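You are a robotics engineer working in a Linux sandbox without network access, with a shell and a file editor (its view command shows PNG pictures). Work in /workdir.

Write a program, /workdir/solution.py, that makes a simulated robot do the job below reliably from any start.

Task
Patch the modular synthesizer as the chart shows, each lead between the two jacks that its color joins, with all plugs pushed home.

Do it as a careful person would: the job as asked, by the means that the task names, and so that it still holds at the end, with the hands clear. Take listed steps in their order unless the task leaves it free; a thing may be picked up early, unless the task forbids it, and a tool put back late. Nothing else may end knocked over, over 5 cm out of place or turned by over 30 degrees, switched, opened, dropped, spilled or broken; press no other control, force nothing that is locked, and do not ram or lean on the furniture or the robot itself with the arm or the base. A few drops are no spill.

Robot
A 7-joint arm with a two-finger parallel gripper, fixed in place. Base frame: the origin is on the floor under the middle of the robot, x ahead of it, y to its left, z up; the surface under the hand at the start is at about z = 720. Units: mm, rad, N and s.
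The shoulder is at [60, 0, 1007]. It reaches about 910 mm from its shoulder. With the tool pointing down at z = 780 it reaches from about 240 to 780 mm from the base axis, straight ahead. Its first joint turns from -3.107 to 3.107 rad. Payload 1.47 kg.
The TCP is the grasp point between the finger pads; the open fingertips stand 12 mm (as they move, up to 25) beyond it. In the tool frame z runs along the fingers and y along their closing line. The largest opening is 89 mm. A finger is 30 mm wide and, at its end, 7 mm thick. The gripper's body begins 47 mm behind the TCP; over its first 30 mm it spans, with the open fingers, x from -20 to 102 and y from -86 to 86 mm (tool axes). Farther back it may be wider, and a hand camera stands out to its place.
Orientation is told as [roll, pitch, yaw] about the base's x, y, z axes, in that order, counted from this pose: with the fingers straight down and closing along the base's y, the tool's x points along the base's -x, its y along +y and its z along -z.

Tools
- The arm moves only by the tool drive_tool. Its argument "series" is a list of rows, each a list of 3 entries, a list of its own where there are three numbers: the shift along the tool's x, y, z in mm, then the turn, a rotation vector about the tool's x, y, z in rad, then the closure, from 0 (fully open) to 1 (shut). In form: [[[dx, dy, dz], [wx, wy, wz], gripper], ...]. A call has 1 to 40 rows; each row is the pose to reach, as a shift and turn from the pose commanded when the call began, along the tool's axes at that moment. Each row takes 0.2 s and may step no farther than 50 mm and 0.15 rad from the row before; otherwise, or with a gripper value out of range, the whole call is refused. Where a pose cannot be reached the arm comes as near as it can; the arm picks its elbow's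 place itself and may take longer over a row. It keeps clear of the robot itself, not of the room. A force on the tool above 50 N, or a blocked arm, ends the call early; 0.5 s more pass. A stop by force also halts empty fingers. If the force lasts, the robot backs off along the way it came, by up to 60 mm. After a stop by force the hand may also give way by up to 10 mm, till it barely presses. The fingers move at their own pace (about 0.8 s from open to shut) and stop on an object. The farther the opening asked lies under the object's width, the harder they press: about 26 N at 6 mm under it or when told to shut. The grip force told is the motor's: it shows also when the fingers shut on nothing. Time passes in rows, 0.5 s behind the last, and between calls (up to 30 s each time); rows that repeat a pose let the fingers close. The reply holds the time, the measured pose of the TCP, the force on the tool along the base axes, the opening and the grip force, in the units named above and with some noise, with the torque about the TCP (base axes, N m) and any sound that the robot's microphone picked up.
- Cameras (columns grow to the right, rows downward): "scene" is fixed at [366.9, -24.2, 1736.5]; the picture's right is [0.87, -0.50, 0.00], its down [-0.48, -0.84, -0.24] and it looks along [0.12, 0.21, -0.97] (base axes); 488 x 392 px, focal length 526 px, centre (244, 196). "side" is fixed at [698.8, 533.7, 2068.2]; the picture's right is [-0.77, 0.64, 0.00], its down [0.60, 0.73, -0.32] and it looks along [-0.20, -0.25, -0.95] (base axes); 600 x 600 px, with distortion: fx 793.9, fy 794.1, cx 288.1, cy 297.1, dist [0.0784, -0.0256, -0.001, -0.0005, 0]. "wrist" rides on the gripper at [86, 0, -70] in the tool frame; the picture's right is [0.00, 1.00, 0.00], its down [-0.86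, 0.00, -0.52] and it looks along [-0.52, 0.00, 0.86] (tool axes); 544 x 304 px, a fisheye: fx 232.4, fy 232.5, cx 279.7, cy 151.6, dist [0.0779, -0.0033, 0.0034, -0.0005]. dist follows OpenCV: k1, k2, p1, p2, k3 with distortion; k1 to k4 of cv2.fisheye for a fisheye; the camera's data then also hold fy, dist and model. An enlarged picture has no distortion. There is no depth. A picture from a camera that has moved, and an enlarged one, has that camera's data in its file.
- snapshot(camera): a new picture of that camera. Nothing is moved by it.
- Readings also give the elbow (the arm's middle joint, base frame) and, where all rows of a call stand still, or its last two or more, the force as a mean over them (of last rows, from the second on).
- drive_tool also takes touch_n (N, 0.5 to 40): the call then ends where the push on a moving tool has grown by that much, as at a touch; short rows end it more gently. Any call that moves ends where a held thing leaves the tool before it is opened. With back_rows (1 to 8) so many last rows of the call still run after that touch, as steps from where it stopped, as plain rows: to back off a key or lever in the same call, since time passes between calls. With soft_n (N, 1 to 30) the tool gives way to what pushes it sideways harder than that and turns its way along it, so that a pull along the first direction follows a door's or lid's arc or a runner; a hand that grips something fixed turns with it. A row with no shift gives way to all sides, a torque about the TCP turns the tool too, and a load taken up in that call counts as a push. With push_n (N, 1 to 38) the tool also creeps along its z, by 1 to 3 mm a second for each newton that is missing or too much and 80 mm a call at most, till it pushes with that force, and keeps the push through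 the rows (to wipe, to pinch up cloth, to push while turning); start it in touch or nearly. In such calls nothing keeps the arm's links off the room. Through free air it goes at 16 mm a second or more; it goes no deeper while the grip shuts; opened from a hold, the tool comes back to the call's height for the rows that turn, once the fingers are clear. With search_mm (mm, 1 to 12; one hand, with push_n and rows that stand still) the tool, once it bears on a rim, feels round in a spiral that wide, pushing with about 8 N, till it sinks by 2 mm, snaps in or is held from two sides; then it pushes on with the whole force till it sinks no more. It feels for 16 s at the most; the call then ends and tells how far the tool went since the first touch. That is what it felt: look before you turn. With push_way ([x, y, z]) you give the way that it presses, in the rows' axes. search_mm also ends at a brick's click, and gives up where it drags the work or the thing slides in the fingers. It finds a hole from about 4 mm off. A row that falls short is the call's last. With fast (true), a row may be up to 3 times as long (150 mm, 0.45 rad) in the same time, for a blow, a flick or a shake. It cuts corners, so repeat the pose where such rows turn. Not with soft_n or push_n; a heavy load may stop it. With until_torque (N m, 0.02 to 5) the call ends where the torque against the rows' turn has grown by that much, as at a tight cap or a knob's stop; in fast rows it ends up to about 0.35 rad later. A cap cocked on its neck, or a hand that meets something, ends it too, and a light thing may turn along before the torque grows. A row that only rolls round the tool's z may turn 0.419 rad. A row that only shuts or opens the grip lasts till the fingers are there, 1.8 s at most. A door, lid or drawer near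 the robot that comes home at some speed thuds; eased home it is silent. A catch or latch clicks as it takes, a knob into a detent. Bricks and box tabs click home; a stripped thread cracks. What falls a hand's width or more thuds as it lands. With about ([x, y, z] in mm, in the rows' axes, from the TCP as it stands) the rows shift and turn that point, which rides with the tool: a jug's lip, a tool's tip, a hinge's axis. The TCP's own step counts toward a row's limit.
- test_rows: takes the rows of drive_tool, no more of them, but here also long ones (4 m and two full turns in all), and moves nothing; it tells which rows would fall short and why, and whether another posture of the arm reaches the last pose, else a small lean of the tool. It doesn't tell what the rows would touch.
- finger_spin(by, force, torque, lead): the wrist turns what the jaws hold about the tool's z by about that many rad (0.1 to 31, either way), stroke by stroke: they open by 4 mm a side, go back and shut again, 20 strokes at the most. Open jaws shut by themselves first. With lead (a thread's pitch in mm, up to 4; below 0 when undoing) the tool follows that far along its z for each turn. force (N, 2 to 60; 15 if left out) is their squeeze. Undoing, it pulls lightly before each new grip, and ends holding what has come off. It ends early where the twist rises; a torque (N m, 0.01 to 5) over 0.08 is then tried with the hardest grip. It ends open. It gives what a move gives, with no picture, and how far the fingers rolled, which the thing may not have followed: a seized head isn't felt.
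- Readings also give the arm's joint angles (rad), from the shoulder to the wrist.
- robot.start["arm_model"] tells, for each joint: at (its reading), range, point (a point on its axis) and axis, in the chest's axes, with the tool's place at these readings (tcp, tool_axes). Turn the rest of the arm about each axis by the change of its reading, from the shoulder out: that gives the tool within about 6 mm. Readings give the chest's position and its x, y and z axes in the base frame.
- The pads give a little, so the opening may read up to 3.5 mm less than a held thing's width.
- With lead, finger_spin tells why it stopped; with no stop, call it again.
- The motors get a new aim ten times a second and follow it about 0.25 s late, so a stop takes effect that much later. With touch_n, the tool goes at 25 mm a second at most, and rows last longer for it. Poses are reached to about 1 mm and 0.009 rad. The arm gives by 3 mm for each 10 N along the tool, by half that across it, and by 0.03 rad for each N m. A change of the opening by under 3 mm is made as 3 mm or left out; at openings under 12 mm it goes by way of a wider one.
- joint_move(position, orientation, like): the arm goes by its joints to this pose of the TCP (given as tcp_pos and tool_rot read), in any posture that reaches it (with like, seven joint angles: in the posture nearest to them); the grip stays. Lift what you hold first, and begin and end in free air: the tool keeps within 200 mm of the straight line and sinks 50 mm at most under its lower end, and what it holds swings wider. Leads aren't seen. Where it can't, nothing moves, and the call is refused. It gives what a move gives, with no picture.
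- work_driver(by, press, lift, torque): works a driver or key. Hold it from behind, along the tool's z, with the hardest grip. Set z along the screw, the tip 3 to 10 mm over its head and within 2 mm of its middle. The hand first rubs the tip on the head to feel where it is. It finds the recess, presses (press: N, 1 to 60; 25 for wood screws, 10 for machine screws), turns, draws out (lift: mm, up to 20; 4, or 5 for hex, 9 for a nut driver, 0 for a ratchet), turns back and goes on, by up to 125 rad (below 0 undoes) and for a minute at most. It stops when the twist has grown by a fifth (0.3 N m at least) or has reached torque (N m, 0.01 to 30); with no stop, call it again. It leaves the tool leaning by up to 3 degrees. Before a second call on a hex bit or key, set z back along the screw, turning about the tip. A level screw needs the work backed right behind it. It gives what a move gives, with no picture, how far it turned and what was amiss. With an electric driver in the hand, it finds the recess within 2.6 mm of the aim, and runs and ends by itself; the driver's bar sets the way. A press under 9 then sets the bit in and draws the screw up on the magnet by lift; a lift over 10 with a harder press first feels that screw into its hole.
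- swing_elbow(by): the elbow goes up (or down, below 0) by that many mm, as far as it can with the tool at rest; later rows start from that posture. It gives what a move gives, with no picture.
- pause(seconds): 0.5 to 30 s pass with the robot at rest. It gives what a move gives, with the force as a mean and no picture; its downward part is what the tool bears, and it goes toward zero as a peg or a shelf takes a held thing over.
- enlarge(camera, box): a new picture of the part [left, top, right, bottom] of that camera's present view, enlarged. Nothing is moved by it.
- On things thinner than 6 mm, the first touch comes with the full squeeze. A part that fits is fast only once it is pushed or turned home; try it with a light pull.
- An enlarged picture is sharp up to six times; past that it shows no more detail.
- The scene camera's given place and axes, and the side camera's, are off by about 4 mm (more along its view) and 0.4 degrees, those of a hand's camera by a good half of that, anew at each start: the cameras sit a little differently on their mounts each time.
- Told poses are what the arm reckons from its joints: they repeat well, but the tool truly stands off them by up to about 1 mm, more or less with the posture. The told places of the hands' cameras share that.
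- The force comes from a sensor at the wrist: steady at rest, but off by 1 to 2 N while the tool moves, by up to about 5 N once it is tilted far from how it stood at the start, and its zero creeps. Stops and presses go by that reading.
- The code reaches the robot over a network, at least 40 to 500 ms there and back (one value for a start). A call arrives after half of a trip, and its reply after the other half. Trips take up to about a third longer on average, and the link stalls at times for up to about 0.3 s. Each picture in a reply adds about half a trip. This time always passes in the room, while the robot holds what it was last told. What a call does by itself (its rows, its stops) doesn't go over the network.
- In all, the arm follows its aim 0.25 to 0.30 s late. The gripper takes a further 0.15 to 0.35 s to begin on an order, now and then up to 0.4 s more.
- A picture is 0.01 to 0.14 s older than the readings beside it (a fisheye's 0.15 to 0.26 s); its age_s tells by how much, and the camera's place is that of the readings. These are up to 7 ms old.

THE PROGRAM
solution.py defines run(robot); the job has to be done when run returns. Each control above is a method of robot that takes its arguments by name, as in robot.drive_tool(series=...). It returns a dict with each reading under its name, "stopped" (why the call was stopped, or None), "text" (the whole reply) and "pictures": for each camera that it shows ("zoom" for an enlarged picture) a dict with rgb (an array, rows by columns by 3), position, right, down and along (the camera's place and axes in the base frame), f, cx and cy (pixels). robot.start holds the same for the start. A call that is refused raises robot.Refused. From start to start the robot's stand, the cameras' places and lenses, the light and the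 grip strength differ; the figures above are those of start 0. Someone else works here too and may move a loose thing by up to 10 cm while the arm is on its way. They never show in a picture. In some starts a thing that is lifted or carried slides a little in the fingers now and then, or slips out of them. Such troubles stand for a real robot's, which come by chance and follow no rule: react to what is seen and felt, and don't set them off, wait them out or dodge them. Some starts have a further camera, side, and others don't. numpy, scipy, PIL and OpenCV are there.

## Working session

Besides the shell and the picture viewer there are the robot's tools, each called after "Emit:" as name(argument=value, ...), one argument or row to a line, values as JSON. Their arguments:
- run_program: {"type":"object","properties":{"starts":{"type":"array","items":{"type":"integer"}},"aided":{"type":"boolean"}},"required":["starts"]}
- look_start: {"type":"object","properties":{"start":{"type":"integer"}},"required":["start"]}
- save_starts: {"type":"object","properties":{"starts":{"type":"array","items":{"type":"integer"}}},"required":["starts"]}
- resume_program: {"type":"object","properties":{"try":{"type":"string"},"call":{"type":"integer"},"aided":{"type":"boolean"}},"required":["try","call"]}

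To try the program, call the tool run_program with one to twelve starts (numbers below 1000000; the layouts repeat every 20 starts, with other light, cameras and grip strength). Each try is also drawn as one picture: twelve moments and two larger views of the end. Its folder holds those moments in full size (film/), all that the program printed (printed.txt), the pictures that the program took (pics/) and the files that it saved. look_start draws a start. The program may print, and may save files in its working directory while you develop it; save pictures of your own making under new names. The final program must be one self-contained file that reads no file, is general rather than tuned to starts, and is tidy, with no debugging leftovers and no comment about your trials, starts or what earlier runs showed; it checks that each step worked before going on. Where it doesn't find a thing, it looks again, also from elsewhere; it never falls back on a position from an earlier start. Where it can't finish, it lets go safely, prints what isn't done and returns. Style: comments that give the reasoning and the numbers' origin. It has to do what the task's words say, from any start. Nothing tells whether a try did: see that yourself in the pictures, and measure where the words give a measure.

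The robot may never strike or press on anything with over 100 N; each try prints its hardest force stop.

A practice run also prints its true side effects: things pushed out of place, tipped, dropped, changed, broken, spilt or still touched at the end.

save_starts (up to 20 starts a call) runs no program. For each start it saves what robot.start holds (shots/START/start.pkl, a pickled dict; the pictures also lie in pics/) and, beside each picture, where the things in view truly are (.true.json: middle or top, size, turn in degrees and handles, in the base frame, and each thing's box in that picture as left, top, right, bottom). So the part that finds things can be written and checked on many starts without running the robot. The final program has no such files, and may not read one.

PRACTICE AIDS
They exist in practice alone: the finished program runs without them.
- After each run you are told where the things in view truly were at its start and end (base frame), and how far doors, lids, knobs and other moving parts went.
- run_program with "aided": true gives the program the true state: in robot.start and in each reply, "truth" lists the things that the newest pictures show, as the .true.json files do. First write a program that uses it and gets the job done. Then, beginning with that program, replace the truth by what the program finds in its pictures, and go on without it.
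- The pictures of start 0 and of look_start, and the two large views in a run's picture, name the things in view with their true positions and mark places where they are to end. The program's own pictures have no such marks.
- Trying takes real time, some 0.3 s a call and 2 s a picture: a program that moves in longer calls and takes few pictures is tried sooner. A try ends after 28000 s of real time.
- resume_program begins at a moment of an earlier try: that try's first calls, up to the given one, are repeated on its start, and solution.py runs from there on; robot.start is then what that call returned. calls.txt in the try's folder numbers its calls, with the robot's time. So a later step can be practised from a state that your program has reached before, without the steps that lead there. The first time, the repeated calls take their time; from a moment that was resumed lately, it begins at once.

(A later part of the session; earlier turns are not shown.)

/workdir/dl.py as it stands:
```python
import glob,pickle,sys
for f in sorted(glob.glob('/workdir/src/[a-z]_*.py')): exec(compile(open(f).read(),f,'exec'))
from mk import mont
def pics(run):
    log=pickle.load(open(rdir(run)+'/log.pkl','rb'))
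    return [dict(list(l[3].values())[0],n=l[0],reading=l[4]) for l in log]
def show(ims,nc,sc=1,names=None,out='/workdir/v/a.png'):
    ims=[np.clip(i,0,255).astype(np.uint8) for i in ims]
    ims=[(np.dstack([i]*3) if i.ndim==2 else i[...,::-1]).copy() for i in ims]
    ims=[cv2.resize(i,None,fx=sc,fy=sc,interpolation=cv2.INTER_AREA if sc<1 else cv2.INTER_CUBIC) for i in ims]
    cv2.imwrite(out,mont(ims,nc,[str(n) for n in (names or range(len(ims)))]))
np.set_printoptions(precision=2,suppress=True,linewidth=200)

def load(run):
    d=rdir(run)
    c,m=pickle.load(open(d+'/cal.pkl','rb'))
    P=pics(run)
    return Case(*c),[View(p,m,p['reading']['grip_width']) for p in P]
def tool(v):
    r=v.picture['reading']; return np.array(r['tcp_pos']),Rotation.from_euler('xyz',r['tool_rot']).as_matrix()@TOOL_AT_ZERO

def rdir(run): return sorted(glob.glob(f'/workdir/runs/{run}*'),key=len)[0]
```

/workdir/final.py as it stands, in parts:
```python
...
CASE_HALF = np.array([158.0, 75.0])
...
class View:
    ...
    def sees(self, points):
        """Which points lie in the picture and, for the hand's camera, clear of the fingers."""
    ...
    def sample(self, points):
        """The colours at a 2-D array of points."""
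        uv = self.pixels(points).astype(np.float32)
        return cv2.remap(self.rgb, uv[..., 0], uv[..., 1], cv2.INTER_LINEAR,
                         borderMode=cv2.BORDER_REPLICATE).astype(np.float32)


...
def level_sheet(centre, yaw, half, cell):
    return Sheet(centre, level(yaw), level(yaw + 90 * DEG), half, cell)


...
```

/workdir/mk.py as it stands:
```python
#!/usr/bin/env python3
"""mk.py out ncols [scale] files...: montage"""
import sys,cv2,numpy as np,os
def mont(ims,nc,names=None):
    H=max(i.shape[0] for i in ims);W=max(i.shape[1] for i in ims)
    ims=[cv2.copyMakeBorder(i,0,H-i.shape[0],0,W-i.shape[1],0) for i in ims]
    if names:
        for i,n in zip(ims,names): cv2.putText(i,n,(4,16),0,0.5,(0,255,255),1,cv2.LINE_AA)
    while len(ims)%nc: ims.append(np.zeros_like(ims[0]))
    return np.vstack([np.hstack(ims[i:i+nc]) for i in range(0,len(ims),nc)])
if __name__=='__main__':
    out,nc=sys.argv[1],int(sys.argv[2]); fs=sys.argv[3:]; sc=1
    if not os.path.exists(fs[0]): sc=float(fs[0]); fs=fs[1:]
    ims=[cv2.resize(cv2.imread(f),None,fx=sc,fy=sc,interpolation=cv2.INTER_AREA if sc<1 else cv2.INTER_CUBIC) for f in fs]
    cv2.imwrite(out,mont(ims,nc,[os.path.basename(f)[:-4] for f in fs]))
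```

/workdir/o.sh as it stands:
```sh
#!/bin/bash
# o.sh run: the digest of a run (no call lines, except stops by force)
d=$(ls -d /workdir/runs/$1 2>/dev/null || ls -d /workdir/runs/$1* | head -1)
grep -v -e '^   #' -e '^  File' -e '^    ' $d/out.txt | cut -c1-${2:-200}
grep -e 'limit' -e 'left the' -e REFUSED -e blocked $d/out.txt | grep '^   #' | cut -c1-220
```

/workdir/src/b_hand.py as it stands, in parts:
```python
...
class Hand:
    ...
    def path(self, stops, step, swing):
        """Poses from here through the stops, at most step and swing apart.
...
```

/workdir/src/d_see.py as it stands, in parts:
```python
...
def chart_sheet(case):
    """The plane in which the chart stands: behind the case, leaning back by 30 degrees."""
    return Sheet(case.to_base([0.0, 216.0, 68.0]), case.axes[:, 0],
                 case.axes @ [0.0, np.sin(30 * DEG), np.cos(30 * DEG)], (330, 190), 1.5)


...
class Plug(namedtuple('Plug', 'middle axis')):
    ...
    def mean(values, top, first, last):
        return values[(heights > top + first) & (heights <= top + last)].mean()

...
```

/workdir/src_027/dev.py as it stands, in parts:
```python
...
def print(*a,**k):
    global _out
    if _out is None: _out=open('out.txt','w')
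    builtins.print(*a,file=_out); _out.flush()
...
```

Emit:
run_program(
  starts=[20,21,22,23,24,25,26,27,28,29,30,31],
)

```text
start 20: the program ran to its end; ended at 1122 s after 537 calls; force stops 0; side effects: none; picture: runs/028_start20/film.png
truly, at the start (base frame, mm): red patch lead middle [268.0, 522.0, 732.0]; red patch plug middle [155.0, 441.0, 737.0], turned -45.0 degrees; red patch plug middle [186.0, 409.0, 737.0], turned -45.0 degrees; yellow patch lead middle [734.0, 55.0, 732.0]; yellow patch plug middle [621.0, -26.0, 737.0], turned -45.0 degrees; yellow patch plug middle [653.0, -58.0, 737.0], turned -45.0 degrees; green patch lead middle [335.0, 455.0, 732.0]; green patch plug middle [222.0, 374.0, 737.0], turned -45.0 degrees; green patch plug middle [254.0, 342.0, 737.0], turned -45.0 degrees; blue patch lead middle [667.0, 122.0, 732.0]; blue patch plug middle [554.0, 41.0, 737.0], turned -45.0 degrees; blue patch plug middle [586.0, 10.0, 737.0], turned -45.0 degrees; white patch lead middle [415.0, 156.0, 732.0]; white patch plug middle [302.0, 237.0, 737.0], turned -145.0 degrees; white patch plug middle [334.0, 269.0, 737.0], turned 62.0 degrees; modular synthesizer case middle [488.0, 276.0, 759.0], turned -45.0 degrees
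truly, at the end (base frame, mm): red patch lead middle [440.0, 415.0, 799.0]; red patch plug middle [415.0, 367.0, 786.0], turned -121.0 degrees; red patch plug middle [456.0, 326.0, 786.0], turned -75.0 degrees; yellow patch lead middle [470.0, 371.0, 821.0]; yellow patch plug middle [497.0, 285.0, 786.0], turned -48.0 degrees; yellow patch plug middle [381.0, 333.0, 786.0], turned 21.0 degrees; green patch lead middle [486.0, 349.0, 828.0]; green patch plug middle [422.0, 292.0, 786.0], turned -41.0 degrees; green patch plug middle [538.0, 244.0, 786.0], turned -84.0 degrees; blue patch lead middle [555.0, 206.0, 832.0]; blue patch plug middle [463.0, 251.0, 786.0], turned -52.0 degrees; blue patch plug middle [544.0, 168.0, 786.0], turned 2.0 degrees; white patch lead middle [499.0, 200.0, 802.0]; white patch plug middle [504.0, 210.0, 786.0], turned 159.0 degrees; white patch plug middle [579.0, 202.0, 786.0], turned 136.0 degrees; modular synthesizer case middle [488.0, 276.0, 759.0], turned -45.0 degrees

start 21: the program ran to its end; ended at 1164 s after 556 calls; force stops 0; side effects: none; picture: runs/028_start21/film.png
truly, at the start (base frame, mm): red patch lead middle [197.0, 663.0, 732.0]; red patch plug middle [84.0, 582.0, 737.0], turned -45.0 degrees; red patch plug middle [116.0, 550.0, 737.0], turned -45.0 degrees; yellow patch lead middle [664.0, 197.0, 732.0]; yellow patch plug middle [551.0, 116.0, 737.0], turned -45.0 degrees; yellow patch plug middle [582.0, 84.0, 737.0], turned -45.0 degrees; green patch lead middle [264.0, 596.0, 732.0]; green patch plug middle [151.0, 515.0, 737.0], turned -45.0 degrees; green patch plug middle [183.0, 483.0, 737.0], turned -45.0 degrees; blue patch lead middle [596.0, 264.0, 732.0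]; blue patch plug middle [483.0, 183.0, 737.0], turned -45.0 degrees; blue patch plug middle [515.0, 151.0, 737.0], turned -45.0 degrees; white patch lead middle [344.0, 298.0, 732.0]; white patch plug middle [232.0, 379.0, 737.0], turned -145.0 degrees; white patch plug middle [263.0, 410.0, 737.0], turned 62.0 degrees; modular synthesizer case middle [417.0, 417.0, 759.0], turned -45.0 degrees
truly, at the end (base frame, mm): red patch lead middle [350.0, 551.0, 795.0]; red patch plug middle [344.0, 508.0, 787.0], turned -110.0 degrees; red patch plug middle [385.0, 467.0, 786.0], turned -58.0 degrees; yellow patch lead middle [396.0, 511.0, 812.0]; yellow patch plug middle [426.0, 426.0, 786.0], turned -10.0 degrees; yellow patch plug middle [310.0, 474.0, 786.0], turned 30.0 degrees; green patch lead middle [411.0, 489.0, 826.0]; green patch plug middle [351.0, 433.0, 786.0], turned -49.0 degrees; green patch plug middle [467.0, 385.0, 786.0], turned -57.0 degrees; blue patch lead middle [491.0, 381.0, 825.0]; blue patch plug middle [392.0, 392.0, 786.0], turned -15.0 degrees; blue patch plug middle [474.0, 310.0, 786.0], turned 11.0 degrees; white patch lead middle [427.0, 337.0, 802.0]; white patch plug middle [433.0, 351.0, 786.0], turned -165.0 degrees; white patch plug middle [508.0, 344.0, 787.0], turned 155.0 degrees; modular synthesizer case middle [418.0, 418.0, 759.0], turned -45.0 degrees

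start 22: the program ran to its end; ended at 1173 s after 556 calls; force stops 0; side effects: none; picture: runs/028_start22/film.png
truly, at the start (base frame, mm): red patch lead middle [303.0, 699.0, 732.0]; red patch plug middle [190.0, 618.0, 737.0], turned -45.0 degrees; red patch plug middle [222.0, 586.0, 737.0], turned -45.0 degrees; yellow patch lead middle [770.0, 232.0, 732.0]; yellow patch plug middle [657.0, 151.0, 737.0], turned -45.0 degrees; yellow patch plug middle [688.0, 119.0, 737.0], turned -45.0 degrees; green patch lead middle [370.0, 632.0, 732.0]; green patch plug middle [257.0, 551.0, 737.0], turned -45.0 degrees; green patch plug middle [289.0, 519.0, 737.0], turned -45.0 degrees; blue patch lead middle [702.0, 299.0, 732.0]; blue patch plug middle [589.0, 218.0, 737.0], turned -45.0 degrees; blue patch plug middle [621.0, 186.0, 737.0], turned -45.0 degrees; white patch lead middle [451.0, 333.0, 732.0]; white patch plug middle [338.0, 414.0, 737.0], turned -145.0 degrees; white patch plug middle [370.0, 446.0, 737.0], turned 62.0 degrees; modular synthesizer case middle [523.0, 452.0, 759.0], turned -45.0 degrees
truly, at the end (base frame, mm): red patch lead middle [484.0, 584.0, 796.0]; red patch plug middle [450.0, 543.0, 786.0], turned -123.0 degrees; red patch plug middle [491.0, 503.0, 786.0], turned -66.0 degrees; yellow patch lead middle [452.0, 510.0, 811.0]; yellow patch plug middle [532.0, 461.0, 786.0], turned -30.0 degrees; yellow patch plug middle [416.0, 510.0, 786.0], turned 33.0 degrees; green patch lead middle [481.0, 479.0, 816.0]; green patch plug middle [457.0, 469.0, 790.0], turned -47.0 degrees; green patch plug middle [573.0, 420.0, 786.0], turned -62.0 degrees; blue patch lead middle [599.0, 420.0, 824.0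]; blue patch plug middle [498.0, 427.0, 789.0], turned -29.0 degrees; blue patch plug middle [580.0, 345.0, 786.0], turned -6.0 degrees; white patch lead middle [541.0, 422.0, 814.0]; white patch plug middle [539.0, 386.0, 786.0], turned -165.0 degrees; white patch plug middle [614.0, 379.0, 786.0], turned 114.0 degrees; modular synthesizer case middle [524.0, 453.0, 759.0], turned -45.0 degrees

start 23: the program ran to its end; ended at 1724 s after 1054 calls; force stops 0; side effects: none; picture: runs/028_start23/film.png
truly, at the start (base frame, mm): red patch lead middle [232.0, 557.0, 732.0]; red patch plug middle [119.0, 476.0, 737.0], turned -45.0 degrees; red patch plug middle [151.0, 444.0, 737.0], turned -45.0 degrees; yellow patch lead middle [699.0, 91.0, 732.0]; yellow patch plug middle [586.0, 9.0, 737.0], turned -45.0 degrees; yellow patch plug middle [618.0, -22.0, 737.0], turned -45.0 degrees; green patch lead middle [300.0, 490.0, 732.0]; green patch plug middle [186.0, 409.0, 737.0], turned -45.0 degrees; green patch plug middle [218.0, 377.0, 737.0], turned -45.0 degrees; blue patch lead middle [631.0, 158.0, 732.0]; blue patch plug middle [519.0, 77.0, 737.0], turned -45.0 degrees; blue patch plug middle [550.0, 45.0, 737.0], turned -45.0 degrees; white patch lead middle [380.0, 191.0, 732.0]; white patch plug middle [267.0, 273.0, 737.0], turned -145.0 degrees; white patch plug middle [299.0, 304.0, 737.0], turned 62.0 degrees; modular synthesizer case middle [453.0, 311.0, 759.0], turned -45.0 degrees
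truly, at the end (base frame, mm): red patch lead middle [413.0, 443.0, 795.0]; red patch plug middle [379.0, 402.0, 786.0], turned -121.0 degrees; red patch plug middle [420.0, 361.0, 786.0], turned -57.0 degrees; yellow patch lead middle [434.0, 405.0, 820.0]; yellow patch plug middle [461.0, 320.0, 786.0], turned -23.0 degrees; yellow patch plug middle [345.0, 368.0, 786.0], turned 21.0 degrees; green patch lead middle [260.0, 485.0, 738.0]; green patch plug middle [181.0, 426.0, 737.0], turned 89.0 degrees; green patch plug middle [204.0, 405.0, 742.0], turned -119.0 degrees; blue patch lead middle [528.0, 287.0, 820.0]; blue patch plug middle [428.0, 286.0, 786.0], turned -38.0 degrees; blue patch plug middle [509.0, 204.0, 786.0], turned -16.0 degrees; white patch lead middle [380.0, 191.0, 732.0]; white patch plug middle [267.0, 273.0, 737.0], turned 63.0 degrees; white patch plug middle [299.0, 304.0, 737.0], turned 51.0 degrees; modular synthesizer case middle [453.0, 311.0, 759.0], turned -45.0 degrees

start 24: the program ran to its end; ended at 1862 s after 961 calls; force stops 0; side effects: none; picture: runs/028_start24/film.png
truly, at the start (base frame, mm): red patch lead middle [338.0, 522.0, 732.0]; red patch plug middle [225.0, 441.0, 737.0], turned -45.0 degrees; red patch plug middle [257.0, 409.0, 737.0], turned -45.0 degrees; yellow patch lead middle [805.0, 55.0, 732.0]; yellow patch plug middle [692.0, -26.0, 737.0], turned -45.0 degrees; yellow patch plug middle [724.0, -58.0, 737.0], turned -45.0 degrees; green patch lead middle [406.0, 455.0, 732.0]; green patch plug middle [292.0, 374.0, 737.0], turned -45.0 degrees; green patch plug middle [324.0, 342.0, 737.0], turned -45.0 degrees; blue patch lead middle [737.0, 122.0, 732.0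]; blue patch plug middle [625.0, 41.0, 737.0], turned -45.0 degrees; blue patch plug middle [656.0, 10.0, 737.0], turned -45.0 degrees; white patch lead middle [486.0, 156.0, 732.0]; white patch plug middle [373.0, 237.0, 737.0], turned -145.0 degrees; white patch plug middle [405.0, 269.0, 737.0], turned 62.0 degrees; modular synthesizer case middle [559.0, 276.0, 759.0], turned -45.0 degrees
truly, at the end (base frame, mm): red patch lead middle [526.0, 404.0, 799.0]; red patch plug middle [485.0, 366.0, 786.0], turned -133.0 degrees; red patch plug middle [526.0, 325.0, 786.0], turned -85.0 degrees; yellow patch lead middle [638.0, 184.0, 783.0]; yellow patch plug middle [567.0, 284.0, 786.0], turned -53.0 degrees; yellow patch plug middle [645.0, 95.0, 737.0], turned -73.0 degrees; green patch lead middle [574.0, 344.0, 831.0]; green patch plug middle [492.0, 291.0, 786.0], turned 2.0 degrees; green patch plug middle [608.0, 242.0, 786.0], turned -105.0 degrees; blue patch lead middle [621.0, 195.0, 833.0]; blue patch plug middle [533.0, 250.0, 786.0], turned -52.0 degrees; blue patch plug middle [614.0, 167.0, 786.0], turned 1.0 degrees; white patch lead middle [588.0, 158.0, 794.0]; white patch plug middle [574.0, 209.0, 786.0], turned 84.0 degrees; white patch plug middle [648.0, 201.0, 786.0], turned 126.0 degrees; modular synthesizer case middle [558.0, 275.0, 759.0], turned -45.0 degrees

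start 25: the program ran to its end; ended at 51 s after 32 calls; force stops 0; side effects: none; picture: runs/028_start25/film.png
truly, at the start (base frame, mm): red patch lead middle [303.0, 628.0, 732.0]; red patch plug middle [190.0, 547.0, 737.0], turned -45.0 degrees; red patch plug middle [222.0, 515.0, 737.0], turned -45.0 degrees; yellow patch lead middle [770.0, 161.0, 732.0]; yellow patch plug middle [657.0, 80.0, 737.0], turned -45.0 degrees; yellow patch plug middle [688.0, 48.0, 737.0], turned -45.0 degrees; green patch lead middle [370.0, 561.0, 732.0]; green patch plug middle [257.0, 480.0, 737.0], turned -45.0 degrees; green patch plug middle [289.0, 448.0, 737.0], turned -45.0 degrees; blue patch lead middle [702.0, 228.0, 732.0]; blue patch plug middle [589.0, 147.0, 737.0], turned -45.0 degrees; blue patch plug middle [621.0, 116.0, 737.0], turned -45.0 degrees; white patch lead middle [451.0, 262.0, 732.0]; white patch plug middle [338.0, 343.0, 737.0], turned -145.0 degrees; white patch plug middle [370.0, 375.0, 737.0], turned 62.0 degrees
truly, at the end (base frame, mm): red patch lead middle [303.0, 628.0, 732.0]; red patch plug middle [190.0, 547.0, 737.0], turned -45.0 degrees; red patch plug middle [222.0, 515.0, 737.0], turned -45.0 degrees; yellow patch lead middle [770.0, 161.0, 732.0]; yellow patch plug middle [657.0, 80.0, 737.0], turned -45.0 degrees; yellow patch plug middle [688.0, 48.0, 737.0], turned -45.0 degrees; green patch lead middle [370.0, 561.0, 732.0]; green patch plug middle [257.0, 480.0, 737.0], turned -45.0 degrees; green patch plug middle [289.0, 448.0, 737.0], turned -45.0 degrees; blue patch lead middle [702.0, 228.0, 732.0]; blue patch plug middle [589.0, 147.0, 737.0], turned -45.0 degrees; blue patch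 plug middle [621.0, 116.0, 737.0], turned -45.0 degrees; white patch lead middle [451.0, 262.0, 732.0]; white patch plug middle [338.0, 343.0, 737.0], turned -145.0 degrees; white patch plug middle [370.0, 375.0, 737.0], turned 62.0 degrees; modular synthesizer case middle [523.0, 382.0, 759.0], turned -45.0 degrees

start 26: the program ran to its end; ended at 1157 s after 540 calls; force stops 0; side effects: none; picture: runs/028_start26/film.png
truly, at the start (base frame, mm): red patch lead middle [268.0, 522.0, 732.0]; red patch plug middle [155.0, 441.0, 737.0], turned -45.0 degrees; red patch plug middle [186.0, 409.0, 737.0], turned -45.0 degrees; yellow patch lead middle [734.0, 55.0, 732.0]; yellow patch plug middle [621.0, -26.0, 737.0], turned -45.0 degrees; yellow patch plug middle [653.0, -58.0, 737.0], turned -45.0 degrees; green patch lead middle [335.0, 455.0, 732.0]; green patch plug middle [222.0, 374.0, 737.0], turned -45.0 degrees; green patch plug middle [254.0, 342.0, 737.0], turned -45.0 degrees; blue patch lead middle [667.0, 122.0, 732.0]; blue patch plug middle [554.0, 41.0, 737.0], turned -45.0 degrees; blue patch plug middle [586.0, 10.0, 737.0], turned -45.0 degrees; white patch lead middle [415.0, 156.0, 732.0]; white patch plug middle [302.0, 237.0, 737.0], turned -145.0 degrees; white patch plug middle [334.0, 269.0, 737.0], turned 62.0 degrees; modular synthesizer case middle [488.0, 276.0, 759.0], turned -45.0 degrees
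truly, at the end (base frame, mm): red patch lead middle [450.0, 405.0, 798.0]; red patch plug middle [415.0, 366.0, 786.0], turned -131.0 degrees; red patch plug middle [456.0, 325.0, 786.0], turned -77.0 degrees; yellow patch lead middle [469.0, 371.0, 821.0]; yellow patch plug middle [497.0, 284.0, 786.0], turned -48.0 degrees; yellow patch plug middle [381.0, 332.0, 786.0], turned 21.0 degrees; green patch lead middle [489.0, 351.0, 826.0]; green patch plug middle [422.0, 291.0, 786.0], turned -40.0 degrees; green patch plug middle [538.0, 243.0, 786.0], turned -84.0 degrees; blue patch lead middle [564.0, 236.0, 826.0]; blue patch plug middle [463.0, 250.0, 786.0], turned -34.0 degrees; blue patch plug middle [545.0, 168.0, 786.0], turned 3.0 degrees; white patch lead middle [520.0, 157.0, 794.0]; white patch plug middle [504.0, 209.0, 786.0], turned 103.0 degrees; white patch plug middle [579.0, 202.0, 786.0], turned 151.0 degrees; modular synthesizer case middle [488.0, 276.0, 759.0], turned -45.0 degrees

start 27: the program ran to its end; ended at 1264 s after 538 calls; force stops 0; side effects: none; picture: runs/028_start27/film.png
truly, at the start (base frame, mm): red patch lead middle [197.0, 663.0, 732.0]; red patch plug middle [84.0, 582.0, 737.0], turned -45.0 degrees; red patch plug middle [116.0, 550.0, 737.0], turned -45.0 degrees; yellow patch lead middle [664.0, 197.0, 732.0]; yellow patch plug middle [551.0, 116.0, 737.0], turned -45.0 degrees; yellow patch plug middle [582.0, 84.0, 737.0], turned -45.0 degrees; green patch lead middle [264.0, 596.0, 732.0]; green patch plug middle [151.0, 515.0, 737.0], turned -45.0 degrees; green patch plug middle [183.0, 483.0, 737.0], turned -45.0 degrees; blue patch lead middle [596.0, 264.0, 732.0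]; blue patch plug middle [483.0, 183.0, 737.0], turned -45.0 degrees; blue patch plug middle [515.0, 151.0, 737.0], turned -45.0 degrees; white patch lead middle [344.0, 298.0, 732.0]; white patch plug middle [232.0, 379.0, 737.0], turned -145.0 degrees; white patch plug middle [263.0, 410.0, 737.0], turned 62.0 degrees; modular synthesizer case middle [417.0, 417.0, 759.0], turned -45.0 degrees
truly, at the end (base frame, mm): red patch lead middle [347.0, 547.0, 799.0]; red patch plug middle [344.0, 508.0, 786.0], turned -109.0 degrees; red patch plug middle [385.0, 467.0, 786.0], turned -56.0 degrees; yellow patch lead middle [396.0, 513.0, 816.0]; yellow patch plug middle [426.0, 426.0, 786.0], turned -10.0 degrees; yellow patch plug middle [310.0, 474.0, 786.0], turned 30.0 degrees; green patch lead middle [373.0, 456.0, 821.0]; green patch plug middle [351.0, 433.0, 786.0], turned -26.0 degrees; green patch plug middle [467.0, 385.0, 786.0], turned -53.0 degrees; blue patch lead middle [494.0, 386.0, 823.0]; blue patch plug middle [392.0, 392.0, 786.0], turned -16.0 degrees; blue patch plug middle [474.0, 310.0, 786.0], turned -7.0 degrees; white patch lead middle [442.0, 303.0, 795.0]; white patch plug middle [433.0, 351.0, 786.0], turned 123.0 degrees; white patch plug middle [508.0, 344.0, 786.0], turned 164.0 degrees; modular synthesizer case middle [418.0, 418.0, 759.0], turned -45.0 degrees

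start 28: the program ran to its end; ended at 1134 s after 545 calls; force stops 0; side effects: none; picture: runs/028_start28/film.png
truly, at the start (base frame, mm): red patch lead middle [303.0, 699.0, 732.0]; red patch plug middle [190.0, 618.0, 737.0], turned -45.0 degrees; red patch plug middle [222.0, 586.0, 737.0], turned -45.0 degrees; yellow patch lead middle [770.0, 232.0, 732.0]; yellow patch plug middle [657.0, 151.0, 737.0], turned -45.0 degrees; yellow patch plug middle [688.0, 119.0, 737.0], turned -45.0 degrees; green patch lead middle [370.0, 632.0, 732.0]; green patch plug middle [257.0, 551.0, 737.0], turned -45.0 degrees; green patch plug middle [289.0, 519.0, 737.0], turned -45.0 degrees; blue patch lead middle [702.0, 299.0, 732.0]; blue patch plug middle [589.0, 218.0, 737.0], turned -45.0 degrees; blue patch plug middle [621.0, 186.0, 737.0], turned -45.0 degrees; white patch lead middle [451.0, 333.0, 732.0]; white patch plug middle [338.0, 414.0, 737.0], turned -145.0 degrees; white patch plug middle [370.0, 446.0, 737.0], turned 62.0 degrees
truly, at the end (base frame, mm): red patch lead middle [484.0, 584.0, 794.0]; red patch plug middle [450.0, 543.0, 786.0], turned -123.0 degrees; red patch plug middle [491.0, 502.0, 786.0], turned -59.0 degrees; yellow patch lead middle [502.0, 548.0, 817.0]; yellow patch plug middle [532.0, 461.0, 786.0], turned -11.0 degrees; yellow patch plug middle [416.0, 509.0, 786.0], turned 30.0 degrees; green patch lead middle [522.0, 527.0, 825.0]; green patch plug middle [457.0, 468.0, 786.0], turned -49.0 degrees; green patch plug middle [573.0, 420.0, 786.0], turned -72.0 degrees; blue patch lead middle [599.0, 421.0, 826.0]; blue patch plug middle [498.0, 427.0, 786.0], turned -32.0 degrees; blue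 patch plug middle [580.0, 345.0, 786.0], turned 11.0 degrees; white patch lead middle [534.0, 388.0, 803.0]; white patch plug middle [539.0, 386.0, 786.0], turned -164.0 degrees; white patch plug middle [614.0, 379.0, 786.0], turned 97.0 degrees; modular synthesizer case middle [524.0, 453.0, 759.0], turned -45.0 degrees

start 29: the program ran to its end; ended at 1228 s after 543 calls; force stops 0; side effects: none; picture: runs/028_start29/film.png
truly, at the start (base frame, mm): red patch lead middle [232.0, 557.0, 732.0]; red patch plug middle [119.0, 476.0, 737.0], turned -45.0 degrees; red patch plug middle [151.0, 444.0, 737.0], turned -45.0 degrees; yellow patch lead middle [699.0, 91.0, 732.0]; yellow patch plug middle [586.0, 9.0, 737.0], turned -45.0 degrees; yellow patch plug middle [618.0, -22.0, 737.0], turned -45.0 degrees; green patch lead middle [300.0, 490.0, 732.0]; green patch plug middle [186.0, 409.0, 737.0], turned -45.0 degrees; green patch plug middle [218.0, 377.0, 737.0], turned -45.0 degrees; blue patch lead middle [631.0, 158.0, 732.0]; blue patch plug middle [519.0, 77.0, 737.0], turned -45.0 degrees; blue patch plug middle [550.0, 45.0, 737.0], turned -45.0 degrees; white patch lead middle [380.0, 191.0, 732.0]; white patch plug middle [267.0, 273.0, 737.0], turned -145.0 degrees; white patch plug middle [299.0, 304.0, 737.0], turned 62.0 degrees; modular synthesizer case middle [453.0, 311.0, 759.0], turned -45.0 degrees
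truly, at the end (base frame, mm): red patch lead middle [414.0, 443.0, 794.0]; red patch plug middle [380.0, 402.0, 786.0], turned -124.0 degrees; red patch plug middle [421.0, 361.0, 786.0], turned -75.0 degrees; yellow patch lead middle [433.0, 406.0, 817.0]; yellow patch plug middle [462.0, 320.0, 786.0], turned -21.0 degrees; yellow patch plug middle [346.0, 368.0, 786.0], turned 19.0 degrees; green patch lead middle [451.0, 386.0, 825.0]; green patch plug middle [387.0, 327.0, 786.0], turned -59.0 degrees; green patch plug middle [503.0, 279.0, 786.0], turned -69.0 degrees; blue patch lead middle [529.0, 278.0, 823.0]; blue patch plug middle [428.0, 286.0, 786.0], turned -29.0 degrees; blue patch plug middle [509.0, 204.0, 786.0], turned 3.0 degrees; white patch lead middle [469.0, 212.0, 806.0]; white patch plug middle [469.0, 245.0, 786.0], turned -175.0 degrees; white patch plug middle [544.0, 238.0, 786.0], turned 166.0 degrees; modular synthesizer case middle [453.0, 311.0, 759.0], turned -45.0 degrees

start 30: the program ran to its end; ended at 1345 s after 643 calls; force stops 0; side effects: none; picture: runs/028_start30/film.png
truly, at the start (base frame, mm): red patch lead middle [338.0, 522.0, 732.0]; red patch plug middle [225.0, 441.0, 737.0], turned -45.0 degrees; red patch plug middle [257.0, 409.0, 737.0], turned -45.0 degrees; yellow patch lead middle [805.0, 55.0, 732.0]; yellow patch plug middle [692.0, -26.0, 737.0], turned -45.0 degrees; yellow patch plug middle [724.0, -58.0, 737.0], turned -45.0 degrees; green patch lead middle [406.0, 455.0, 732.0]; green patch plug middle [292.0, 374.0, 737.0], turned -45.0 degrees; green patch plug middle [324.0, 342.0, 737.0], turned -45.0 degrees; blue patch lead middle [737.0, 122.0, 732.0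]; blue patch plug middle [625.0, 41.0, 737.0], turned -45.0 degrees; blue patch plug middle [656.0, 10.0, 737.0], turned -45.0 degrees; white patch lead middle [486.0, 156.0, 732.0]; white patch plug middle [373.0, 237.0, 737.0], turned -145.0 degrees; white patch plug middle [405.0, 269.0, 737.0], turned 62.0 degrees; modular synthesizer case middle [559.0, 276.0, 759.0], turned -45.0 degrees
truly, at the end (base frame, mm): red patch lead middle [525.0, 405.0, 796.0]; red patch plug middle [486.0, 366.0, 786.0], turned -120.0 degrees; red patch plug middle [527.0, 325.0, 786.0], turned -81.0 degrees; yellow patch lead middle [539.0, 368.0, 815.0]; yellow patch plug middle [568.0, 284.0, 786.0], turned -46.0 degrees; yellow patch plug middle [452.0, 333.0, 786.0], turned 22.0 degrees; green patch lead middle [574.0, 350.0, 821.0]; green patch plug middle [493.0, 291.0, 786.0], turned -51.0 degrees; green patch plug middle [609.0, 243.0, 786.0], turned -86.0 degrees; blue patch lead middle [625.0, 204.0, 833.0]; blue patch plug middle [534.0, 250.0, 786.0], turned -34.0 degrees; blue patch plug middle [616.0, 168.0, 786.0], turned 0.0 degrees; white patch lead middle [574.0, 220.0, 804.0]; white patch plug middle [575.0, 209.0, 786.0], turned 174.0 degrees; white patch plug middle [650.0, 202.0, 786.0], turned 114.0 degrees; modular synthesizer case middle [559.0, 276.0, 759.0], turned -45.0 degrees

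start 31: the program ran to its end; ended at 2090 s after 1224 calls; force stops 0; side effects: none; picture: runs/028_start31/film.png
truly, at the start (base frame, mm): red patch lead middle [303.0, 628.0, 732.0]; red patch plug middle [190.0, 547.0, 737.0], turned -45.0 degrees; red patch plug middle [222.0, 515.0, 737.0], turned -45.0 degrees; yellow patch lead middle [770.0, 161.0, 732.0]; yellow patch plug middle [657.0, 80.0, 737.0], turned -45.0 degrees; yellow patch plug middle [688.0, 48.0, 737.0], turned -45.0 degrees; green patch lead middle [370.0, 561.0, 732.0]; green patch plug middle [257.0, 480.0, 737.0], turned -45.0 degrees; green patch plug middle [289.0, 448.0, 737.0], turned -45.0 degrees; blue patch lead middle [702.0, 228.0, 732.0]; blue patch plug middle [589.0, 147.0, 737.0], turned -45.0 degrees; blue patch plug middle [621.0, 116.0, 737.0], turned -45.0 degrees; white patch lead middle [451.0, 262.0, 732.0]; white patch plug middle [338.0, 343.0, 737.0], turned -145.0 degrees; white patch plug middle [370.0, 375.0, 737.0], turned 62.0 degrees; modular synthesizer case middle [523.0, 382.0, 759.0], turned -45.0 degrees
truly, at the end (base frame, mm): red patch lead middle [484.0, 514.0, 794.0]; red patch plug middle [450.0, 472.0, 786.0], turned -123.0 degrees; red patch plug middle [491.0, 432.0, 786.0], turned -57.0 degrees; yellow patch lead middle [502.0, 476.0, 812.0]; yellow patch plug middle [532.0, 390.0, 786.0], turned -21.0 degrees; yellow patch plug middle [417.0, 439.0, 786.0], turned 21.0 degrees; green patch lead middle [531.0, 456.0, 823.0]; green patch plug middle [458.0, 397.0, 786.0], turned -58.0 degrees; green patch plug middle [573.0, 349.0, 786.0], turned -78.0 degrees; blue patch lead middle [599.0, 361.0, 818.0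]; blue patch plug middle [499.0, 357.0, 786.0], turned -23.0 degrees; blue patch plug middle [580.0, 274.0, 786.0], turned -15.0 degrees; white patch lead middle [535.0, 305.0, 803.0]; white patch plug middle [540.0, 315.0, 789.0], turned 116.0 degrees; white patch plug middle [614.0, 308.0, 786.0], turned 125.0 degrees; modular synthesizer case middle [524.0, 382.0, 759.0], turned -45.0 degrees
```

```bash
cd /workdir && cp -r src src_028 && for s in 20 21 22 23 24 25 26 27 28 29 30 31; do echo "--- $s"; grep -E '^Trying|^Not|^All|^Giving|WIPE|RELEAN|HOOKED|^The hand' runs/028_start$s/out.txt | cut -c1-150 | uniq -c; done
```

```text
--- 20
      1 All ten plugs are home.
--- 21
      1 Trying again: a move was stopped (stopped in row 2: the force on the tool changed by as much as was asked; the commanded pose now lies on the row's li
      1 All ten plugs are home.
--- 22
      1 Trying again: the green plug did not snap into jack (1, 0).
      1 WIPE -135 35
      1 All ten plugs are home.
--- 23
      1 Trying again: a move was stopped (stopped in row 19: the force on the tool changed by as much as was asked; the commanded pose now lies on the row's l
      1 Trying again: a move was stopped (stopped in row 18: the force on the tool changed by as much as was asked; the commanded pose now lies on the row's l
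      2 Trying again: no loose green plug is in sight.
      3 Trying again: the white plug is no longer where it lay.
      3 Trying again: no loose green plug is in sight.
      2 Trying again: the white plug is no longer where it lay.
      1 Not done: the green plug for jack (1, 0), the green plug for jack (3, 1), the white plug for jack (3, 0), the white plug for jack (4, 1).
--- 24
      1 Trying again: a move was stopped (stopped in row 21: the force on the tool changed by as much as was asked; the commanded pose now lies on the row's l
      2 Trying again: a move was stopped (stopped in row 22: the force on the tool changed by as much as was asked; the commanded pose now lies on the row's l
      1 WIPE -45 18
      1 RELEAN 5
      1 RELEAN 4
      1 RELEAN -14
      1 WIPE -45 20
      1 RELEAN 4
      9 Trying again: the yellow plug lies too near the case.
      1 Not done: the yellow plug for jack (0, 0).
--- 25
      1 Giving up: the chart could not be read.
      1 Not done: every plug.
--- 26
      1 WIPE 45 13
      1 All ten plugs are home.
--- 27
      1 WIPE 45 14
      1 All ten plugs are home.
--- 28
      1 WIPE 135 29
      1 WIPE 150 31
      1 All ten plugs are home.
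--- 29
      1 WIPE -30 31
      1 All ten plugs are home.
--- 30
      3 Trying again: the white plug did not snap into jack (3, 0).
      1 WIPE -30 19
      1 All ten plugs are home.
--- 31
      6 Trying again: the white plug is no longer where it lay.
      1 Trying again: the white plug did not snap into jack (3, 0).
      5 Trying again: no loose white plug is in sight.
      1 Not done: the white plug for jack (3, 0).
```

```bash
cd /workdir && cut -c1-220 runs/028_start25/out.txt; ls runs/028_start25 runs/028_start25/pics
```

```text
   #1 shift n=3  t=3.1 p=[ 253.2 -340.7  213.1] F=[0. 0. 0.] w=25.1 q=[ 1.4  1.1 -2.   2.1  0.9  1.7  2.3]  
   #2 move n=2  t=4.3 p=[ 253.3 -340.8  213.1] F=[ 0. -0.  0.] w=25.1 q=[ 1.4  1.1 -2.   2.1  0.9  1.7  2.3]  
   #3 tidy_posture n=0  t=8.7 p=[  -0.2 -119.8  220.4] F=[ 0.2 -0.6 -0.2] w=25.1 q=[ 0.9  0.  -0.2  1.9  0.   1.2 -0. ]  
   #4 test None
   #5 move n=20  t=13.7 p=[ 27.1 -56.  201.8] F=[-0.8  0.5  0.7] w=25.1 q=[ 0.8  0.2 -0.4  1.9  0.5  1.   1.7]  
   #6 move n=5  t=15.4 p=[ 30.  -47.7 156.5] F=[-1.7  0.4  0.4] w=25.1 q=[ 0.8  0.2 -0.3  2.   0.6  0.8  1.8]  
   #7 enlarge pic0 look
   #8 test None
   #9 move n=14  t=19.6 p=[-23.5 -18.  161.8] F=[ 0.2 -0.1 -0.5] w=25.1 q=[ 1.   0.4 -0.3  1.6  0.1  1.2  1.2]  
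   #10 enlarge pic1 look
   #11 test None
   #12 move n=15  t=24.0 p=[ -7.7 -89.3 143.6] F=[-1.1 -0.2  0.3] w=25.1 q=[ 0.9 -0.  -0.2  2.3 -0.   0.5  0. ]  
   #13 enlarge pic2 look
   #14 test None
   #15 move n=15  t=28.4 p=[ 21.9 -22.1 161.4] F=[-0.2 -0.2 -0.1] w=25.1 q=[ 0.9  0.4 -0.3  1.6  0.1  1.2 -1.3]  
   #16 enlarge pic3 look
   #17 test None
   #18 move n=14  t=32.7 p=[-37.1 -41.8 157.3] F=[-1.1 -0.2  0. ] w=25.1 q=[ 1.   0.2 -0.1  2.  -0.5  0.7 -1.8]  
   #19 enlarge pic4 look
   #20 test None
   #21 move n=23  t=39.0 p=[-17.3 -16.7 277.1] F=[-3.5  0.7  0.8] w=25.1 q=[ 0.9 -0.1 -0.2  2.2  0.4  0.3 -0.6]  
   #22 move n=4  t=40.5 p=[-15.5 -14.9 285.1] F=[-3.5  1.   1.1] w=25.1 q=[ 0.7 -0.1 -0.   2.3  0.   0.1 -0. ]  
   #23 enlarge pic5 look
   #24 test None
   #25 move n=8  t=43.5 p=[ 60.4  60.2 336.8] F=[-2.3  0.9  0.6] w=25.1 q=[ 0.8  0.3 -0.3  1.5  0.6  1.  -0.9]  
   #26 enlarge pic6 look
   #27 test None
   #28 move n=10  t=46.8 p=[-80.6  69.  336.7] F=[-2.2  0.2  0.2] w=25.1 q=[ 1.3  0.3 -0.5  1.5 -0.2  0.9  0.7]  
   #29 enlarge pic7 look
Giving up: the chart could not be read.
   #30 shift n=3  t=48.5 p=[-80.5  69.  336.7] F=[-2.1  0.2  0.3] w=25.1 q=[ 1.3  0.3 -0.5  1.5 -0.2  0.9  0.7]  
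   #31 move n=2  t=49.7 p=[-80.5  69.  336.7] F=[-2.1  0.2  0.4] w=25.1 q=[ 1.3  0.3 -0.5  1.5 -0.2  0.9  0.7]  
   #32 tidy_posture n=0  t=51.4 p=[   0.4 -120.5  219.9] F=[ 0.  -0.2  0. ] w=25.1 q=[ 0.8  0.  -0.1  1.9  0.   1.2  0. ]  
Not done: every plug.
runs/028_start25:
cal.pkl
calls.txt
film
film.png
log.pkl
out.txt
pics
printed.txt
solution.py

runs/028_start25/pics:
000_scene.json
000_scene.png
000_side.json
000_side.png
000_wrist.json
000_wrist.png
009_zoom.json
009_zoom.png
012_zoom.json
012_zoom.png
016_zoom.json
016_zoom.png
019_zoom.json
019_zoom.png
023_zoom.json
023_zoom.png
028_zoom.json
028_zoom.png
031_zoom.json
031_zoom.png
035_zoom.json
035_zoom.png
```

```bash
cd /workdir && cat > t9.py <<'EOF'
exec(open('/workdir/dl.py').read())
case,V=load('028_start25')
sh=chart_sheet(case)
ims=[cv2.resize(V[i].rgb,(441,441)) for i in (5,6,7)]
ims2=[cv2.copyMakeBorder(V[i].sample(sh.points)[::-1],0,441-255,0,0,cv2.BORDER_CONSTANT) for i in (5,6,7)]
print([i.shape for i in ims2])
show(ims+ims2,3)
EOF
python3 t9.py
```

```text
[(441, 441, 3), (441, 441, 3), (441, 441, 3)]
```

View /workdir/v/a.png

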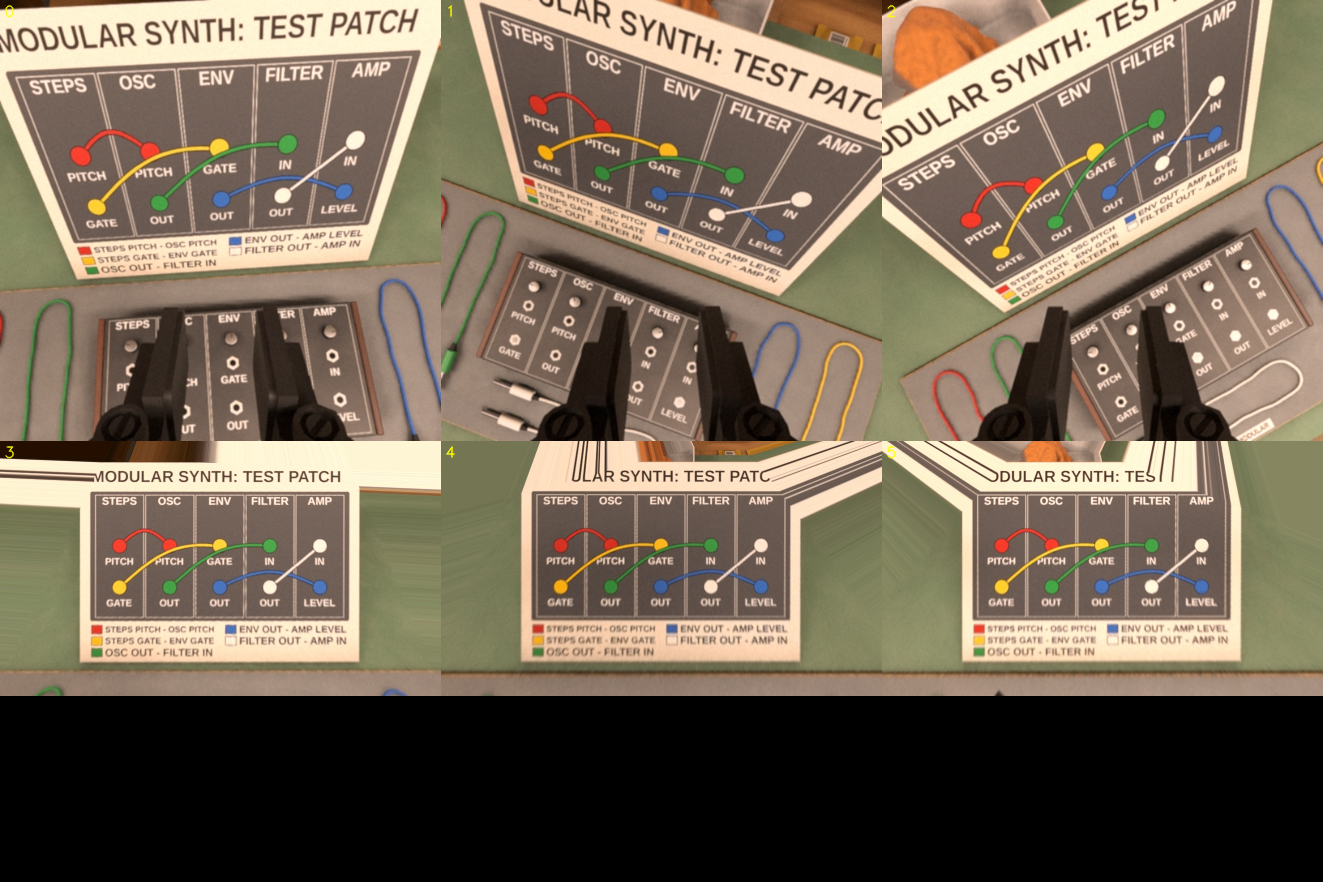

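```bash
cd /workdir && cat > t9.py <<'EOF'
exec(open('/workdir/dl.py').read())
import os
for run in sorted(glob.glob('runs/02[78]_start*')):
    r=os.path.basename(run)
    case,V=load(r)
    sheet=level_sheet(case.origin,case.yaw,CASE_HALF-[15,5],1.0)
    out=[]
    for v in V[:5]:
        rgb=v.sample(sheet.points)[v.sees(sheet.points)]
        g=rgb.mean(1)
        dark=rgb[(g<np.percentile(g,60))&(g>np.percentile(g,20))].mean(0); br=rgb[g>np.percentile(g,97)].mean(0)
        out.append(np.r_[dark,br])
    o=np.median(out,0)
    sh=chart_sheet(case); v=V[5]; rgb=v.sample(sh.points)[v.sees(sh.points)]; g=rgb.mean(1)
    paper=rgb[(g>np.percentile(g,88))&(g<np.percentile(g,95))].mean(0)
    print(r[4:].ljust(8),'panel',o[:3].round(),(o[:3]/o[1]).round(2),'sd',np.std([x[0]/x[2] for x in out]).round(2),'print',o[3:].round(),(o[3:]/o[4]).round(2),'paper',paper.round(),(paper/paper[1]).round(2))
EOF
python3 t9.py
```

```text
start0   panel [75. 74. 71.] [1.   1.   0.96] sd 0.0 print [224. 224. 222.] [1.   1.   0.99] paper [223. 220. 208.] [1.01 1.   0.94]
start10  panel [79. 78. 75.] [1.02 1.   0.97] sd 0.0 print [241. 242. 238.] [1.   1.   0.98] paper [242. 239. 224.] [1.01 1.   0.94]
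start11  panel [83. 78. 70.] [1.07 1.   0.9 ] sd 0.0 print [248. 245. 232.] [1.01 1.   0.95] paper [254. 254. 230.] [1.  1.  0.9]
start14  panel [87. 87. 83.] [1.   1.   0.96] sd 0.0 print [242. 242. 237.] [1.   1.   0.98] paper [231. 229. 216.] [1.01 1.   0.94]
start15  panel [71. 69. 66.] [1.03 1.   0.96] sd 0.0 print [202. 201. 199.] [1.   1.   0.99] paper [219. 216. 204.] [1.01 1.   0.94]
start3   panel [69. 67. 64.] [1.03 1.   0.95] sd 0.0 print [215. 211. 206.] [1.02 1.   0.97] paper [233. 225. 208.] [1.04 1.   0.93]
start4   panel [81. 78. 73.] [1.04 1.   0.95] sd 0.0 print [238. 236. 231.] [1.01 1.   0.98] paper [225. 220. 205.] [1.02 1.   0.93]
start5   panel [80. 77. 70.] [1.04 1.   0.92] sd 0.0 print [247. 243. 233.] [1.02 1.   0.96] paper [254. 253. 231.] [1.   1.   0.91]
start6   panel [81. 79. 73.] [1.03 1.   0.92] sd 0.0 print [233. 229. 219.] [1.02 1.   0.96] paper [246. 238. 215.] [1.03 1.   0.9 ]
start7   panel [89. 82. 76.] [1.09 1.   0.92] sd 0.01 print [253. 249. 240.] [1.02 1.   0.97] paper [254. 247. 228.] [1.03 1.   0.92]
start8   panel [70. 65. 58.] [1.07 1.   0.88] sd 0.01 print [225. 216. 199.] [1.04 1.   0.92] paper [229. 214. 184.] [1.07 1.   0.86]
start9   panel [80. 81. 80.] [0.99 1.   0.98] sd 0.0 print [221. 224. 224.] [0.98 1.   1.  ] paper [207. 205. 190.] [1.01 1.   0.93]
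start20  panel [109. 102.  92.] [1.06 1.   0.9 ] sd 0.0 print [250. 246. 233.] [1.02 1.   0.95] paper [243. 226. 196.] [1.07 1.   0.86]
start21  panel [90. 81. 73.] [1.1 1.  0.9] sd 0.01 print [253. 248. 235.] [1.02 1.   0.95] paper [252. 235. 212.] [1.07 1.   0.9 ]
start22  panel [83. 75. 67.] [1.11 1.   0.89] sd 0.01 print [246. 240. 228.] [1.03 1.   0.95] paper [253. 243. 219.] [1.04 1.   0.9 ]
start23  panel [80. 73. 64.] [1.09 1.   0.88] sd 0.01 print [250. 245. 228.] [1.02 1.   0.93] paper [253. 238. 203.] [1.07 1.   0.86]
start24  panel [88. 85. 79.] [1.04 1.   0.93] sd 0.0 print [254. 254. 251.] [1.   1.   0.99] paper [253. 251. 232.] [1.01 1.   0.93]
start25  panel [95. 78. 68.] [1.22 1.   0.87] sd 0.01 print [250. 220. 200.] [1.14 1.   0.91] paper [254. 240. 208.] [1.06 1.   0.87]
start26  panel [86. 80. 71.] [1.08 1.   0.9 ] sd 0.0 print [247. 242. 231.] [1.02 1.   0.95] paper [254. 247. 221.] [1.02 1.   0.89]
start27  panel [91. 85. 79.] [1.07 1.   0.92] sd 0.0 print [248. 241. 230.] [1.03 1.   0.96] paper [246. 236. 217.] [1.04 1.   0.92]
start28  panel [74. 75. 71.] [0.99 1.   0.96] sd 0.0 print [231. 236. 231.] [0.98 1.   0.98] paper [225. 226. 211.] [0.99 1.   0.93]
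start29  panel [74. 73. 69.] [1.01 1.   0.95] sd 0.0 print [237. 239. 236.] [0.99 1.   0.99] paper [239. 237. 222.] [1.01 1.   0.93]
start30  panel [82. 77. 72.] [1.06 1.   0.94] sd 0.0 print [245. 237. 227.] [1.03 1.   0.96] paper [251. 237. 213.] [1.06 1.   0.9 ]
start31  panel [88. 77. 69.] [1.14 1.   0.9 ] sd 0.01 print [252. 245. 230.] [1.03 1.   0.94] paper [254. 244. 216.] [1.04 1.   0.88]
```

```bash
cd /workdir && ./o.sh 028_start23 200 | grep -v -e '^miss' -e '^case moved' | cut -c1-170 | sed -n '30,80p'
```

```text
yaw -100
case [-0.3 -0.3]
seen (0.1,14.4) 24.9
touch [  0.2  -0.1 -12.6]
deep [  0.2  -0.4 -19.6]
boot 8.1
push 8 8.5 
push 22 -1.7 snap
loose y(353,-109,-43;-90) y(308,-109,-44;-90) g(-211,-108,-46;-92) g(-257,-109,-45;-91) b(257,-109,-43;-90) b(212,-109,-44;-90) w(-94,-113,-44;-180) w(-96,-159,-49;-180)
===== yellow (2, 1)
close [ 308.  -109.4  -44.1] -90.0 -1.2
ground 0.3
seen (0.7,14.4) 25.7
yaw -80
case [ 0.8 -0. ]
seen (0.4,14.8) 25.2
touch [ 0.1 -0.6 -5.8]
deep [ -0.   -0.5 -20.2]
boot 8.1
push 8 9.3 
push 22 -0.6 snap
loose y(309,-94,-49;-27) g(-211,-109,-46;-92) g(-257,-109,-45;-91) b(258,-109,-43;-89) b(212,-109,-44;-90) w(-94,-113,-44;-180) w(-96,-159,-49;-180)
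===== yellow (0, 0)
close [309.6 -95.  -43.9] -27.3 -4.4
ground 0.4
seen (0.5,14.4) 25.1
yaw -70
case [ 0.3 -0.2]
seen (-0.0,14.5) 25.5
touch [-0.4  0.1 -2.3]
deep [  0.7  -0.6 -17.8]
boot 7.3
push 8 13.5 
push 22 1.1 snap
loose g(-212,-109,-44;-90) g(-257,-109,-44;-90) b(258,-109,-43;-90) b(212,-109,-44;-90) w(-94,-114,-42;-180) w(-94,-159,-44;-179)
===== green (3, 1)
close [-212.7 -109.   -44. ] -90.1 -1.2
ground 0.2
seen (0.8,14.1) 23.6
yaw -120
Trying again: a move was stopped (stopped in row 18: the force on the tool changed by as much as was asked; the commanded pose now lies on the row's line, as far along as
a move was stopped (stopped in row 13: the force on the tool changed by as much as was asked; the commanded pose now lies on the row's line, as far along as the tool got)
INSPECT {(1, 1): [np.float64(0.5), np.float64(0.0), np.float64(-0.5), np.float64(0.0)], (0, 1): [np.float64(0.0), np.float64(-0.5), None, None], (2, 1): [np.float64(0.5),
loose b(258,-109,-43;-89) b(212,-109,-44;-90) w(-93,-113,-44;180) w(-94,-159,-44;-179)
loose b(258,-109,-43;-89) b(212,-109,-44;-90) w(-93,-113,-44;180) w(-94,-159,-44;-179)
loose b(258,-109,-43;-89) b(212,-109,-44;-90) w(-94,-114,-42;-180) w(-94,-158,-43;180)
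loose b(258,-109,-43;-89) b(212,-109,-44;-90) w(-94,-114,-42;-180) w(-94,-158,-43;180)
loose b(258,-109,-43;-89) b(212,-109,-44;-90) w(-94,-114,-42;-180) w(-94,-158,-43;180)
loose b(258,-109,-43;-89) b(212,-109,-44;-90) w(-94,-158,-43;180)
loose b(258,-109,-43;-89) b(212,-109,-44;-90) w(-97,-112,-52;-179) w(-98,-159,-54;-180)
loose b(258,-109,-43;-89) b(212,-109,-44;-90) w(-97,-112,-52;-179) w(-98,-159,-54;-180)
```

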